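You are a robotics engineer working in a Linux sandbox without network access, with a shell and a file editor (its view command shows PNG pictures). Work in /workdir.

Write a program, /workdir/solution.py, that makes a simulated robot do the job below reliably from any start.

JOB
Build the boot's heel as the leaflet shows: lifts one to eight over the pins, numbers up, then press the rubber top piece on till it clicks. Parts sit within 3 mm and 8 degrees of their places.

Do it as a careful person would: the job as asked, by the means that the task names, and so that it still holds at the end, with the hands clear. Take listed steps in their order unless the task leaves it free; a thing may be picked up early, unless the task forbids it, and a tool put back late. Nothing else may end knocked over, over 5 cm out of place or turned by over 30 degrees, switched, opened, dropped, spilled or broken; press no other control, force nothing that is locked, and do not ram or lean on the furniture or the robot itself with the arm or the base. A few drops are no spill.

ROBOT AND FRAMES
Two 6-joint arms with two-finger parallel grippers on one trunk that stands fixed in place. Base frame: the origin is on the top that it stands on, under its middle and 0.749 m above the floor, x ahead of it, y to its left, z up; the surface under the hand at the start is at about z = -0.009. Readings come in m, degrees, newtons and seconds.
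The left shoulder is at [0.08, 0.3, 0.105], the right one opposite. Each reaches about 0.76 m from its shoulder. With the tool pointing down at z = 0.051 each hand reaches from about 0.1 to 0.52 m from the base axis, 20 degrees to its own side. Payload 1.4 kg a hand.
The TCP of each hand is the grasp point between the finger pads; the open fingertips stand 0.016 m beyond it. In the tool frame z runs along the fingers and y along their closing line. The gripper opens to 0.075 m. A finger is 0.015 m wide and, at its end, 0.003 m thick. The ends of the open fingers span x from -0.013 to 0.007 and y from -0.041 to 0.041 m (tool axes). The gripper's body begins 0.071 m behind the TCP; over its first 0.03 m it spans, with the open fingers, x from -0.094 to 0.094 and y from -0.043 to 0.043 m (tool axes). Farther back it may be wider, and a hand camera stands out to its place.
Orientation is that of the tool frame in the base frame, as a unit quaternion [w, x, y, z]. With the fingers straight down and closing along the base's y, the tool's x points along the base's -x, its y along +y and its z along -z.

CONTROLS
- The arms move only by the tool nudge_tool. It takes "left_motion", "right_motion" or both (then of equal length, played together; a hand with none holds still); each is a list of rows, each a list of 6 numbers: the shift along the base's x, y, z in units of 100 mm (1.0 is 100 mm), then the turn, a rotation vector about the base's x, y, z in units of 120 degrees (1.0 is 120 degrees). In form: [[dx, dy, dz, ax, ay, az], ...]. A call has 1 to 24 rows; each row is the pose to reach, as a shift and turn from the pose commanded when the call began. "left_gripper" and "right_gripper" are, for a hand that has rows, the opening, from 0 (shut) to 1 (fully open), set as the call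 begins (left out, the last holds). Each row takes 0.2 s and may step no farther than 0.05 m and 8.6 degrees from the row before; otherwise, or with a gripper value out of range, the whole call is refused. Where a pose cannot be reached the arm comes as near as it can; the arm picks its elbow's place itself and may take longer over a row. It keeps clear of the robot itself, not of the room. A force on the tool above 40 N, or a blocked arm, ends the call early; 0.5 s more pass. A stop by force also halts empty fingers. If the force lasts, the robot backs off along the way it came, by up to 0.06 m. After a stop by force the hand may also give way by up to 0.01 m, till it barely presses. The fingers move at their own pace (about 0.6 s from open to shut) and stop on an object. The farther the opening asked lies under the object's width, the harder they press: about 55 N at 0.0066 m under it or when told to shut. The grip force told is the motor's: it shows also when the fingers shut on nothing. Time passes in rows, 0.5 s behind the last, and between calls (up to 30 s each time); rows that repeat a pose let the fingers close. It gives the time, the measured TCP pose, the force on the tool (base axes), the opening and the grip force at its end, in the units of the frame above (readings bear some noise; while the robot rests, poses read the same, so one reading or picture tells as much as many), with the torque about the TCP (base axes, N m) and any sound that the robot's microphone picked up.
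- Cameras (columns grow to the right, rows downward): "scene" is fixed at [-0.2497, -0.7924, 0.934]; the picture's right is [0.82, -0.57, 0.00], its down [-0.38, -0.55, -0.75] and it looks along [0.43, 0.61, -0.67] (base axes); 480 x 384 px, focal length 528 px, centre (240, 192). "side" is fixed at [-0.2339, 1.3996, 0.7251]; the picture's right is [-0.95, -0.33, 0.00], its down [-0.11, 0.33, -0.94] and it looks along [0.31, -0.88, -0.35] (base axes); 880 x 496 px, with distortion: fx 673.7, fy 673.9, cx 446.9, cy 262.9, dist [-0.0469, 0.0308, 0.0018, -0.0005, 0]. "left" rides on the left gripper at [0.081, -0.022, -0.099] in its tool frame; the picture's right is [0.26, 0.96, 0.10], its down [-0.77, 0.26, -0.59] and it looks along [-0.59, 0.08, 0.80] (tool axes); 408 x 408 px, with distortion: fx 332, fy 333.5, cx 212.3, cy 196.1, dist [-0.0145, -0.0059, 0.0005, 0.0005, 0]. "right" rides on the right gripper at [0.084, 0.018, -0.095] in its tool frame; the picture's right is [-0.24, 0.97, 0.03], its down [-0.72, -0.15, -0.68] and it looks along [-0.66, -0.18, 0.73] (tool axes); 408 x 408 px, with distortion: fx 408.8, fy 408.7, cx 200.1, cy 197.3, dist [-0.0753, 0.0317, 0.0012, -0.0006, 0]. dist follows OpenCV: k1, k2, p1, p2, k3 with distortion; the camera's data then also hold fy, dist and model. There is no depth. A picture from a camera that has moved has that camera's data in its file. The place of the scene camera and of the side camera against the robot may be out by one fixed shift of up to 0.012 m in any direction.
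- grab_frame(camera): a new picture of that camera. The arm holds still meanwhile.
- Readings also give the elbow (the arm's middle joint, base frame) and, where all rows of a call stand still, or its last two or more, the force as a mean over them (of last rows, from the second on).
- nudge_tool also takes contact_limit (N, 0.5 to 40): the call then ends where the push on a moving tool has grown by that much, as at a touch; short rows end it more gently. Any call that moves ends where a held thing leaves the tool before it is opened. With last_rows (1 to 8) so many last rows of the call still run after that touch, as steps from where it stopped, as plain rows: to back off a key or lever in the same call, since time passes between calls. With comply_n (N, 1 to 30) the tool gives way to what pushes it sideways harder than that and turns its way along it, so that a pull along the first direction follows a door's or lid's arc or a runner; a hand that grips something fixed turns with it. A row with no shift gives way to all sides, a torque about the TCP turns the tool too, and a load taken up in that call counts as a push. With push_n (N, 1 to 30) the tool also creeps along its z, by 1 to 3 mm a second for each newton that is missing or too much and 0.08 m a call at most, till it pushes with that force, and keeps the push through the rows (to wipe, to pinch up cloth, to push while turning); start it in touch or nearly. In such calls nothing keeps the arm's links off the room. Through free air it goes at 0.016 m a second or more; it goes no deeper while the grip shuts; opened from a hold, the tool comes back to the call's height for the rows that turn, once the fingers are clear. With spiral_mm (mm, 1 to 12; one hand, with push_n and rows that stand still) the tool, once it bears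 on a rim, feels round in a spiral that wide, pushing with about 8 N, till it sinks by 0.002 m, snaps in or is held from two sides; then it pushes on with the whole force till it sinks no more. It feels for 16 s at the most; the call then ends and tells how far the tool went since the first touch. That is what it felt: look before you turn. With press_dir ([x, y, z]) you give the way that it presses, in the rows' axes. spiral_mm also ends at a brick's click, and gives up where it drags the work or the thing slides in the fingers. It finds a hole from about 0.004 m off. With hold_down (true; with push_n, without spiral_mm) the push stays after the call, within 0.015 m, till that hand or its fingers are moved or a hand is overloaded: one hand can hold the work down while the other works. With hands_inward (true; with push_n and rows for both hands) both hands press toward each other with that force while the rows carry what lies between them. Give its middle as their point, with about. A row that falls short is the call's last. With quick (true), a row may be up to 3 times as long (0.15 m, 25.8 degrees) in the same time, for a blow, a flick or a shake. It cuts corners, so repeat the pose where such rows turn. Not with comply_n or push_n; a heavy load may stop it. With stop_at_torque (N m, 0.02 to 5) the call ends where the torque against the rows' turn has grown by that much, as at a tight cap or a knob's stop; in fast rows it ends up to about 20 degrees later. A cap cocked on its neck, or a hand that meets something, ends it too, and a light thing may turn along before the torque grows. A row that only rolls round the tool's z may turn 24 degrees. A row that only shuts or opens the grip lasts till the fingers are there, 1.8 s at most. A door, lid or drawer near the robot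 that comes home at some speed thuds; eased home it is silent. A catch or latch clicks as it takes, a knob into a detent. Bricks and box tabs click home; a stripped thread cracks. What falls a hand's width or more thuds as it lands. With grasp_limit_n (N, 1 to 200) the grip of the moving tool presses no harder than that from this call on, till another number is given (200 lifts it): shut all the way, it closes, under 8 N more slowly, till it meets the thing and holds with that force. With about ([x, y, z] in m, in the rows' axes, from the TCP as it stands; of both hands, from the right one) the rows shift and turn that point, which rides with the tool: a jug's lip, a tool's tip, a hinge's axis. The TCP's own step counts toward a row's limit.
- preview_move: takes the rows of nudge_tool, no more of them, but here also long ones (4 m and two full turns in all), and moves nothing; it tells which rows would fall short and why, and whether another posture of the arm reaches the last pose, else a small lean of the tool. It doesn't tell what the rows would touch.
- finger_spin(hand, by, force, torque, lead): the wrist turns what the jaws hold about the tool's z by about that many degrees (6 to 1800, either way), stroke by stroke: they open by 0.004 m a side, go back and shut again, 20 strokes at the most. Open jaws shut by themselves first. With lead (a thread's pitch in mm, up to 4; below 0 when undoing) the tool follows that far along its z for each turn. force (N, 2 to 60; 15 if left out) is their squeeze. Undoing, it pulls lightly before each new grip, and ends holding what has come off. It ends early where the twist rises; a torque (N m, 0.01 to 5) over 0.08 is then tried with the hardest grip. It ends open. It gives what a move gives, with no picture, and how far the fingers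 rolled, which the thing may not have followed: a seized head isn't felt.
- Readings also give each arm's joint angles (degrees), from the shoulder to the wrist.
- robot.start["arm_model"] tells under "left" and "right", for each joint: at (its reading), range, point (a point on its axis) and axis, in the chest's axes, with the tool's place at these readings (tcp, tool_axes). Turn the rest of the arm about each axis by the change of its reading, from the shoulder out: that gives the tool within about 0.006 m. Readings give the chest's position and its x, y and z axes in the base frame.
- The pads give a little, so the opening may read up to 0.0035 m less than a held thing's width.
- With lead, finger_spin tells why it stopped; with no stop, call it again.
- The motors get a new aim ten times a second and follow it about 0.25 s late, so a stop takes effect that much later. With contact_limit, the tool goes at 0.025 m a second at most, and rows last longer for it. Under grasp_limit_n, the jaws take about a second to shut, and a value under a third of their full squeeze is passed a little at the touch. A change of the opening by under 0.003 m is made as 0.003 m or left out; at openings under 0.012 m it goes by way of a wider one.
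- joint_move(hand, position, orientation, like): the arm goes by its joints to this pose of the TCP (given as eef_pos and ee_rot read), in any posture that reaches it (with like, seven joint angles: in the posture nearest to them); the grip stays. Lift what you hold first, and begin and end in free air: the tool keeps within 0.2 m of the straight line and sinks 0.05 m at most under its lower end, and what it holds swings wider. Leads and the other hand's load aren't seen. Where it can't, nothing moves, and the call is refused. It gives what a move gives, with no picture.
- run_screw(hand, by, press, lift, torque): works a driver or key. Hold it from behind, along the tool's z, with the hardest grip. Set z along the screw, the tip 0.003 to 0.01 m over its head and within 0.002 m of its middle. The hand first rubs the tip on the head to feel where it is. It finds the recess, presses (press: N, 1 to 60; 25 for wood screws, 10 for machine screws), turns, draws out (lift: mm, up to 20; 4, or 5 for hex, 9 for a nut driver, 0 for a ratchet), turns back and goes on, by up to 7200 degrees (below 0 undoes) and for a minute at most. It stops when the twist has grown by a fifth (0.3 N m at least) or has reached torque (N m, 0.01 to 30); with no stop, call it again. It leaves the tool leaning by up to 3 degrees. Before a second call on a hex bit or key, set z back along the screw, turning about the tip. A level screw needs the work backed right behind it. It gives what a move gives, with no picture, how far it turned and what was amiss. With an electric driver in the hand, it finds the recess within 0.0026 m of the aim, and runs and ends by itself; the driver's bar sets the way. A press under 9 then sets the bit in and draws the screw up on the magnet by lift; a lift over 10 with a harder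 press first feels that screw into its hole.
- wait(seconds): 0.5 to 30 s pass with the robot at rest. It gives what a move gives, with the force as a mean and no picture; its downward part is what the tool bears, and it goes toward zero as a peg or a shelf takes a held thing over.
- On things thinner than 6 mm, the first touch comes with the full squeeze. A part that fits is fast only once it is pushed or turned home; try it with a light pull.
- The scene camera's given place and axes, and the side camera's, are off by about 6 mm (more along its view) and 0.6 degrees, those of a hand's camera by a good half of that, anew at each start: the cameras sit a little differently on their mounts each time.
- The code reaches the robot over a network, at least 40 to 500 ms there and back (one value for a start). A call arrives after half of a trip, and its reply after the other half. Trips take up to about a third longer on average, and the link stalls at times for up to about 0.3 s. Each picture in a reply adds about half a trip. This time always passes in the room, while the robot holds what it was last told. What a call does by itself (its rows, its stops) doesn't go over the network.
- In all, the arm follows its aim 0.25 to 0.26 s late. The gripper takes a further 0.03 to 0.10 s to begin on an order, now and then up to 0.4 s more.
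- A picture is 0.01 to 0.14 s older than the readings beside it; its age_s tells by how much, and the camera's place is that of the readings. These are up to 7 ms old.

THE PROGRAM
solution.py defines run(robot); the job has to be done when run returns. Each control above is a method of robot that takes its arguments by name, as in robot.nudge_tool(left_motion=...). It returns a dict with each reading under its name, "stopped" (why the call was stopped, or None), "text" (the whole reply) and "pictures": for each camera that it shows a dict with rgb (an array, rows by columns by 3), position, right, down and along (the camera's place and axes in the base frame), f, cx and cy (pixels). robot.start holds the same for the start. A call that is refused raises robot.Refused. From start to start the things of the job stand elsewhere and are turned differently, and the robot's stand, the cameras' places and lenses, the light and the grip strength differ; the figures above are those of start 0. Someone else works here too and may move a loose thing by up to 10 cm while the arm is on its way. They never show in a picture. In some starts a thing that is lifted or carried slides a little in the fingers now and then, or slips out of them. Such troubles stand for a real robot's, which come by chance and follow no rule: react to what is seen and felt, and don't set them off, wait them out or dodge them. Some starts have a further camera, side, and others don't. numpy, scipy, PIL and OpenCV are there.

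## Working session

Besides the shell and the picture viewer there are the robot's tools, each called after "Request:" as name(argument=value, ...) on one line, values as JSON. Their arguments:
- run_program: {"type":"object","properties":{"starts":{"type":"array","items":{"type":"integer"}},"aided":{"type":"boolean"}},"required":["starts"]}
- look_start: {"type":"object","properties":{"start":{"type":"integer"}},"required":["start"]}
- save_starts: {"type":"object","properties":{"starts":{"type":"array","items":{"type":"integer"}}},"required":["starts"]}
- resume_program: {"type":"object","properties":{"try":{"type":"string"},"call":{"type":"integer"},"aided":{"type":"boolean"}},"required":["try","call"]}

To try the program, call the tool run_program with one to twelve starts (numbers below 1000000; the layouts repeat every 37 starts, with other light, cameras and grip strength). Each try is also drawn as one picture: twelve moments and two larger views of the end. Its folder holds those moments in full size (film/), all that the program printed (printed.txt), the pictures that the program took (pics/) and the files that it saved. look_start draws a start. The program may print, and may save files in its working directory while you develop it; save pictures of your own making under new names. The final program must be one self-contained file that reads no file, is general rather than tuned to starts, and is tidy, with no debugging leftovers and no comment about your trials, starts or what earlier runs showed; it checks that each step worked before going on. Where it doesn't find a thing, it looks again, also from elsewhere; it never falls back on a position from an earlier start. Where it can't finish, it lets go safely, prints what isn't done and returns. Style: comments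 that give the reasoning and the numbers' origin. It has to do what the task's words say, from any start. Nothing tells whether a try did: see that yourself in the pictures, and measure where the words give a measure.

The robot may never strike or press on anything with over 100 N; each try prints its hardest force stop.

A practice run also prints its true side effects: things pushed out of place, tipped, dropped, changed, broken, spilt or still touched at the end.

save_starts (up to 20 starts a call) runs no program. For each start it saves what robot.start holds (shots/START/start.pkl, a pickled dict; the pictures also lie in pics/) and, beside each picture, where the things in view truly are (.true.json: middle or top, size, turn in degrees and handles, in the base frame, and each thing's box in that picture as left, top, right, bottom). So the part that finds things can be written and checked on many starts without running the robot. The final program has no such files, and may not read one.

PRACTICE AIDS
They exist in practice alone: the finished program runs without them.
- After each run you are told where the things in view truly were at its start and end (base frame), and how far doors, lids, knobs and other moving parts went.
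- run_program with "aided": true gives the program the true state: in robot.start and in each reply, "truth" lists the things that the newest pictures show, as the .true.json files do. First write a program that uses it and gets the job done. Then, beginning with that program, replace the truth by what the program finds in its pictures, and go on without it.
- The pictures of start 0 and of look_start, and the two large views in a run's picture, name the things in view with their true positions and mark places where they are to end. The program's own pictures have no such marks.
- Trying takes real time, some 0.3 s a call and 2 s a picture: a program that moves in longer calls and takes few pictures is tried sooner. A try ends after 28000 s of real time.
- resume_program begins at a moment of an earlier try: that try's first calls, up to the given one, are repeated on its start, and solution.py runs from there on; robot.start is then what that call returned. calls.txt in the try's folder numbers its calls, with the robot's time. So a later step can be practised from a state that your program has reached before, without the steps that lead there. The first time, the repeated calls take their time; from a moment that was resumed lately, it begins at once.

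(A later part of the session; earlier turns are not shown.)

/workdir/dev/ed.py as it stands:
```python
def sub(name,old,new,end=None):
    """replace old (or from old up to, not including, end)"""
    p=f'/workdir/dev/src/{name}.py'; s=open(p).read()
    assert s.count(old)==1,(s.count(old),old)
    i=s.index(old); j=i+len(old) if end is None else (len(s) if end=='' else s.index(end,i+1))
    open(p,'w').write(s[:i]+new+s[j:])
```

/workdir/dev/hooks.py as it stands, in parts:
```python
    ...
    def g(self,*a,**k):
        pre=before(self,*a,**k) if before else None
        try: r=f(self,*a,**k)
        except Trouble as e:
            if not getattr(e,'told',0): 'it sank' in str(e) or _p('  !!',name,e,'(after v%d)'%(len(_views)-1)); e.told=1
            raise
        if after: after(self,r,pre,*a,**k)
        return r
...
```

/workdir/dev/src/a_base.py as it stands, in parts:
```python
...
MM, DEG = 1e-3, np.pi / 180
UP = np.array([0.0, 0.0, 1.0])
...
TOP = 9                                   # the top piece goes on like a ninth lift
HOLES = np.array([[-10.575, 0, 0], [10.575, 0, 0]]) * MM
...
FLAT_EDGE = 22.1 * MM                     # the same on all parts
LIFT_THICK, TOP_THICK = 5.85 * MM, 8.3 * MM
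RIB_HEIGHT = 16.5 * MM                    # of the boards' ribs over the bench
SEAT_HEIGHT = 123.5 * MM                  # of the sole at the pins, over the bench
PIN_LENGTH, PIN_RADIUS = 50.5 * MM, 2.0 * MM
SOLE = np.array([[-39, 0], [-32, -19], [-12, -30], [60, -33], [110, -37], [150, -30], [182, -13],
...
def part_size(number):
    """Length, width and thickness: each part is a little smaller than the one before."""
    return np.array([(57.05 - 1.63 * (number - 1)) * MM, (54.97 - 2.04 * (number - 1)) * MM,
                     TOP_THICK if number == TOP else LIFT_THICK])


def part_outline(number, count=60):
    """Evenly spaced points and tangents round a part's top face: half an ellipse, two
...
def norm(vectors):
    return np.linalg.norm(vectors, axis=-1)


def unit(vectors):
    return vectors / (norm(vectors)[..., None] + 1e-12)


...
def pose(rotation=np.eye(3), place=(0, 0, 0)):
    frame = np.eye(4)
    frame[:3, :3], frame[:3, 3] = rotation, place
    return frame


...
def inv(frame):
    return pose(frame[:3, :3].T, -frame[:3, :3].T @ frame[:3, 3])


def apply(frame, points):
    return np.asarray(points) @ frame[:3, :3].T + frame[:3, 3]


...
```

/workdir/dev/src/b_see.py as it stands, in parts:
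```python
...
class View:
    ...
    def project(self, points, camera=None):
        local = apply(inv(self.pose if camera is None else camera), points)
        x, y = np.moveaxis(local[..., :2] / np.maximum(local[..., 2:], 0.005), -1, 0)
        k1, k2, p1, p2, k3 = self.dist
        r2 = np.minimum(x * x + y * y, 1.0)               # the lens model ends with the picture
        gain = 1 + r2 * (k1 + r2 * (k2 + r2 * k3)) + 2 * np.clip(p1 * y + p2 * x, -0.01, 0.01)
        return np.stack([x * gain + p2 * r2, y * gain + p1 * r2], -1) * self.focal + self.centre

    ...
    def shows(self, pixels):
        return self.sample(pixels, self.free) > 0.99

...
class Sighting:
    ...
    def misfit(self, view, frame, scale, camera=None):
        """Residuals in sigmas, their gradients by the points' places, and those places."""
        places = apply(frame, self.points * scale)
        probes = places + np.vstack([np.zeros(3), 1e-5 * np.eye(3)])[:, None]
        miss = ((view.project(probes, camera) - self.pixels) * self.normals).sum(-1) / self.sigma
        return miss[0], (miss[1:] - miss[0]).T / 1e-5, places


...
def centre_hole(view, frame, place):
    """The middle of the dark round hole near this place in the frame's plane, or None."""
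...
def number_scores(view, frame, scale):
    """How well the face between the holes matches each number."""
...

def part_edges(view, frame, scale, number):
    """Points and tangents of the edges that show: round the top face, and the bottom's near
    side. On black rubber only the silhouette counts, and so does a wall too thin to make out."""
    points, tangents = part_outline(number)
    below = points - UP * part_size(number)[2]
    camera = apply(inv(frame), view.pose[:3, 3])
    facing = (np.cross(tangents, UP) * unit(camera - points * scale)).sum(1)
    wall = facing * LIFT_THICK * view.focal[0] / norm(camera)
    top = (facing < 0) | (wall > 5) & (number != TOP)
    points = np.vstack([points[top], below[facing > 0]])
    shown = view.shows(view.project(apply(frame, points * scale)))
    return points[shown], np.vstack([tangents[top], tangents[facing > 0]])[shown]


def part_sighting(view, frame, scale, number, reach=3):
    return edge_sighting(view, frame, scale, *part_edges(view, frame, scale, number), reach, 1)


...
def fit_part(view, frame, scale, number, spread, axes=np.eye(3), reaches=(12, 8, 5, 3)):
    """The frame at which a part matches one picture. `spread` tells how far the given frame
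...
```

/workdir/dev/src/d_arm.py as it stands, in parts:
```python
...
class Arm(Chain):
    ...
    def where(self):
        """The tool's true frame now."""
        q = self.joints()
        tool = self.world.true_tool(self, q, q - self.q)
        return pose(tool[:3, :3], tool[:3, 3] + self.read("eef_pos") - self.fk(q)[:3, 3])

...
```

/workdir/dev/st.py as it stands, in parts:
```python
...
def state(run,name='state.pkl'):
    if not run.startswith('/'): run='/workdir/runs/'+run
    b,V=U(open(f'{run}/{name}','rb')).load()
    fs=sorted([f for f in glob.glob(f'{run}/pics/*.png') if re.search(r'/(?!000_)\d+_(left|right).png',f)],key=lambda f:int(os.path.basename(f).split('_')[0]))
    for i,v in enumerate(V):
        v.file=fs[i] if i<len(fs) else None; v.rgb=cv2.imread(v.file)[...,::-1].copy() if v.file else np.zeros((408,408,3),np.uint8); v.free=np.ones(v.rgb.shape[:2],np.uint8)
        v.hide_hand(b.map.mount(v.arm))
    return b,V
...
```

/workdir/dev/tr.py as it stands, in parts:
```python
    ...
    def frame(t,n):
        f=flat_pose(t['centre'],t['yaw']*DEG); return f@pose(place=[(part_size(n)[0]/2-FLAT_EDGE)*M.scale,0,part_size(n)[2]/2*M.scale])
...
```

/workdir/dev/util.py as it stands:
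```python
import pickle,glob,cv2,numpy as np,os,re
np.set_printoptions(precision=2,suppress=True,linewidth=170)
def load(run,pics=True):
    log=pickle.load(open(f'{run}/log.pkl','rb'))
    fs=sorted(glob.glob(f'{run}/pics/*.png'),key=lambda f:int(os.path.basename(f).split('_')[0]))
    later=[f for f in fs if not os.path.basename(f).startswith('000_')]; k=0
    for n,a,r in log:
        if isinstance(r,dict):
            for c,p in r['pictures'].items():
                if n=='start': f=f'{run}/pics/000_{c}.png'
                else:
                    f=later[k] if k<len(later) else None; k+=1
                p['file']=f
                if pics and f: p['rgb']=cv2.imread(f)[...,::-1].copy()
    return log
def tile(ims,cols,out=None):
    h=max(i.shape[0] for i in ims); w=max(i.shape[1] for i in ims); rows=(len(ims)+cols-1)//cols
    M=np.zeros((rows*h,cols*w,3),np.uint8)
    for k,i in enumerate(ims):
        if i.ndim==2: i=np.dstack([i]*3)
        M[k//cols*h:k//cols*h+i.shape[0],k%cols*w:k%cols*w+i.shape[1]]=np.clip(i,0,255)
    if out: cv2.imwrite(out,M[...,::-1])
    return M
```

```bash
cd /workdir/dev; export OMP_NUM_THREADS=1; cat > res.py <<'E'
from st import *
R=[]; D=[]
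for s in (3,7,9,14,21,28):
    b,V=state('016_start%d'%s); M=b.map; d=[]; d2=[]
    for v in V:
        for t,sg in v.sightings:
            if len(sg.points)==4 and not t.heel and t is not b.heel and norm(t.frame[:3,3]-v.pose[:3,3])<0.19:
                n=1+number_scores(v,t.frame,M.scale).argmax(); e=part_sighting(v,t.frame,M.scale,n,3); miss,g,pl=e.misfit(v,t.frame,M.scale)
                P,T=part_outline(n); k=norm(e.points[:,None,:2]-P[:,:2]).argmin(1); out=np.cross(T[k],UP); cam=apply(inv(t.frame),v.pose[:3,3])
                go=(g*(out@t.frame[:3,:3].T)).sum(1); gz=g[:,2]; facing=(out*unit(cam-e.points)).sum(1)
                R+=list(np.c_[k,np.where(e.points[:,2]<0,2,facing>0),-miss,go,gz,0*k+n,norm(g)])
                f=fit_part(v,t.frame,M.scale,n,[3*MM]*3+[3*DEG]*3,reaches=(4,3)); d2.append(norm(f[:3,3]-v.pose[:3,3])/norm(cam))
        if hasattr(v,'held') and v.width<0.07 and v.sightings and v.number<9 and abs(v.held[1,0])>0.7:
            f=v.tool@v.held; H=[centre_hole(v,f,apply(f,h*M.scale)) for h in HOLES]
            if all(h is not None for h in H): d.append(norm(H[0]-H[1])/(2*HOLES[1,0]*M.scale))
    print(s,'held: hole gap/model',np.round(np.percentile(d,[20,50,80]),3).tolist() if d else '','loose: outline depth/map depth',np.round(np.percentile(d2,[20,50,80]),3).tolist())
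R=np.array(R); R=R[abs(R[:,2])<2.5]
for kind,name in enumerate(('far top','near top','bottom')):
    r=R[R[:,1]==kind]; X=np.c_[(r[:,0,None]//3==np.arange(20))*r[:,3:4],r[:,4]]
    co=np.linalg.lstsq(X,r[:,2],rcond=None)[0]; print(name,(co/MM).round(2),'rms px %.2f -> %.2f'%(np.sqrt(np.mean(r[:,2]**2)),np.std(r[:,2]-X@co)))
    print('   by number',[round(float(np.sum((x[:,2]-x[:,4]*co[-1])*x[:,3])/np.sum(x[:,3]**2)/MM),2) for x in (r[r[:,5]==n] for n in range(1,9))])
print((part_outline(4)[0][1::3,:2]/MM).round().astype(int).tolist())
E
python3 res.py
```

```text
3 held: hole gap/model  loose: outline depth/map depth [1.005, 1.01, 1.019]
7 held: hole gap/model [0.995, 0.999, 1.005] loose: outline depth/map depth [1.003, 1.006, 1.009]
9 held: hole gap/model [1.011, 1.024, 1.032] loose: outline depth/map depth [1.0, 1.005, 1.011]
14 held: hole gap/model [0.998, 1.016, 1.023] loose: outline depth/map depth [1.005, 1.007, 1.01]
21 held: hole gap/model [0.991, 1.0, 1.001] loose: outline depth/map depth [0.997, 1.003, 1.012]
28 held: hole gap/model [1.011, 1.013, 1.02] loose: outline depth/map depth [1.002, 1.007, 1.008]
far top [-0.06  0.03  0.02 -0.   -0.04 -0.03  0.03 -0.02 -0.11 -0.07 -0.08 -0.17 -0.07 -0.05 -0.06 -0.07 -0.08 -0.12 -0.05 -0.02 -0.13] rms px 0.67 -> 0.62
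   by number [-0.11, 0.01, -0.14, -0.08, 0.02, -0.01, -0.13, -0.01]
near top [ 0.21 -0.07 -0.25 -0.2  -0.22 -0.13 -0.12 -0.06 -0.02 -0.06 -0.05 -0.1  -0.18 -0.1  -0.13 -0.14 -0.2  -0.14  0.32  0.25 -0.35] rms px 0.80 -> 0.65
   by number [-0.05, -0.09, -0.25, -0.16, 0.06, -0.04, -0.19, -0.11]
bottom [-0.19 -0.13 -0.12 -0.14 -0.13 -0.11 -0.04 -0.04 -0.06 -0.1  -0.06 -0.09 -0.16 -0.12 -0.08 -0.1  -0.09 -0.35 -0.09 -0.11  0.28] rms px 1.02 -> 0.81
   by number [-0.04, -0.1, -0.11, -0.24, -0.07, -0.07, -0.12, -0.05]
[[-6, 24], [-14, 22], [-22, 17], [-27, 10], [-30, 2], [-29, -7], [-25, -14], [-18, -20], [-10, -23], [-1, -24], [8, -24], [16, -24], [22, -20], [22, -11], [22, -2], [22, 7], [22, 16], [20, 24], [12, 24], [3, 24]]
```

```bash
cd /workdir/dev; export OMP_NUM_THREADS=1; rm -f /tmp/o.png; python3 - <<'E'
from ed import sub
sub('a_base','LIFT_THICK, TOP_THICK = 5.85 * MM','LIFT_THICK, TOP_THICK = 5.75 * MM')
sub('a_base','RIB_HEIGHT = 16.5','RIB_HEIGHT = 16.6')
sub('a_base','PIN_RADIUS = 50.5','PIN_RADIUS = 51.2')
sub('b_see','def part_edges(','''def part_edges(view, frame, scale, number):
    """Points and tangents of the edges that show: round the top face, and the bottom's near
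    side. On black rubber only the silhouette counts, and so does a wall too thin to make out.
    The edges are bevelled, so they show a few tenths of a millimetre inside the part."""
    points, tangents = part_outline(number)
    outward = np.cross(tangents, UP)
    points = points - 0.1 * MM * outward
    camera = apply(inv(frame), view.pose[:3, 3])
    facing = (outward * unit(camera - points * scale)).sum(1)
    wall = facing * LIFT_THICK * view.focal[0] / norm(camera)
    top = (facing < 0) | (wall > 5) & (number != TOP)
    points = np.vstack([(points - np.outer(np.where(facing > 0, 0.35, 0.13), MM * UP))[top],
                        points[facing > 0] - UP * (part_size(number)[2] - 0.2 * MM)])
''','    shown = view.shows(view.project(apply(frame, points * scale)))')
E
grep -A7 "^1 right" ../runs/016_start3/trace.txt | head -9; python3 - <<'E'
from st import *
ims=[]
b,V=state('016_start3'); ims+=[V[i].rgb[::-1,::-1] for i in (39,42,71,72,73,74)]
b,V=state('016_start28'); ims+=[V[i].rgb[::-1,::-1] for i in (79,112)]
tile([(i/255.)**0.7*255 for i in ims],4,'/tmp/o.png')
E
```

```text
1 right 180 30 op 56.0 at [ 243 -225   23] tilt 0  t 134 cpu 9
  v36 held [ 0.8 -0.2  0.2] [1 0 0] sup 0.97 w 54.3  F [ 1  0 -4]
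  v37 held [ 0.8 -0.2  0.3] [1 1 0] sup 0.98 w 54.3 heel [ 2.3  3.3 80.2] [1 0 0] F [-5 -8 -7]
  v38 held [ 0.7 -0.2  0.4] [1 0 0] sup 0.98 w 54.3 heel [-0.3 -0.1 63.8] [0 0 0] F [4 6 4]
  v39 held [ 0.8 -0.2  0.3] [1 1 0] sup 0.98 w 54.3 heel [-0.8 -0.7 62.7] [0 0 0] F [5 7 4]
  v40 held [ 0.9 -0.2  0.1] [1 1 0] sup 0.98 w 54.3 heel [-0.3 -0.7 57.7] [1 1 0] F [3 4 6]
  threaded False
  PRESS (8,) {'spiral_mm': 4} [ 0.8  0.4 -0.9] False
--
```

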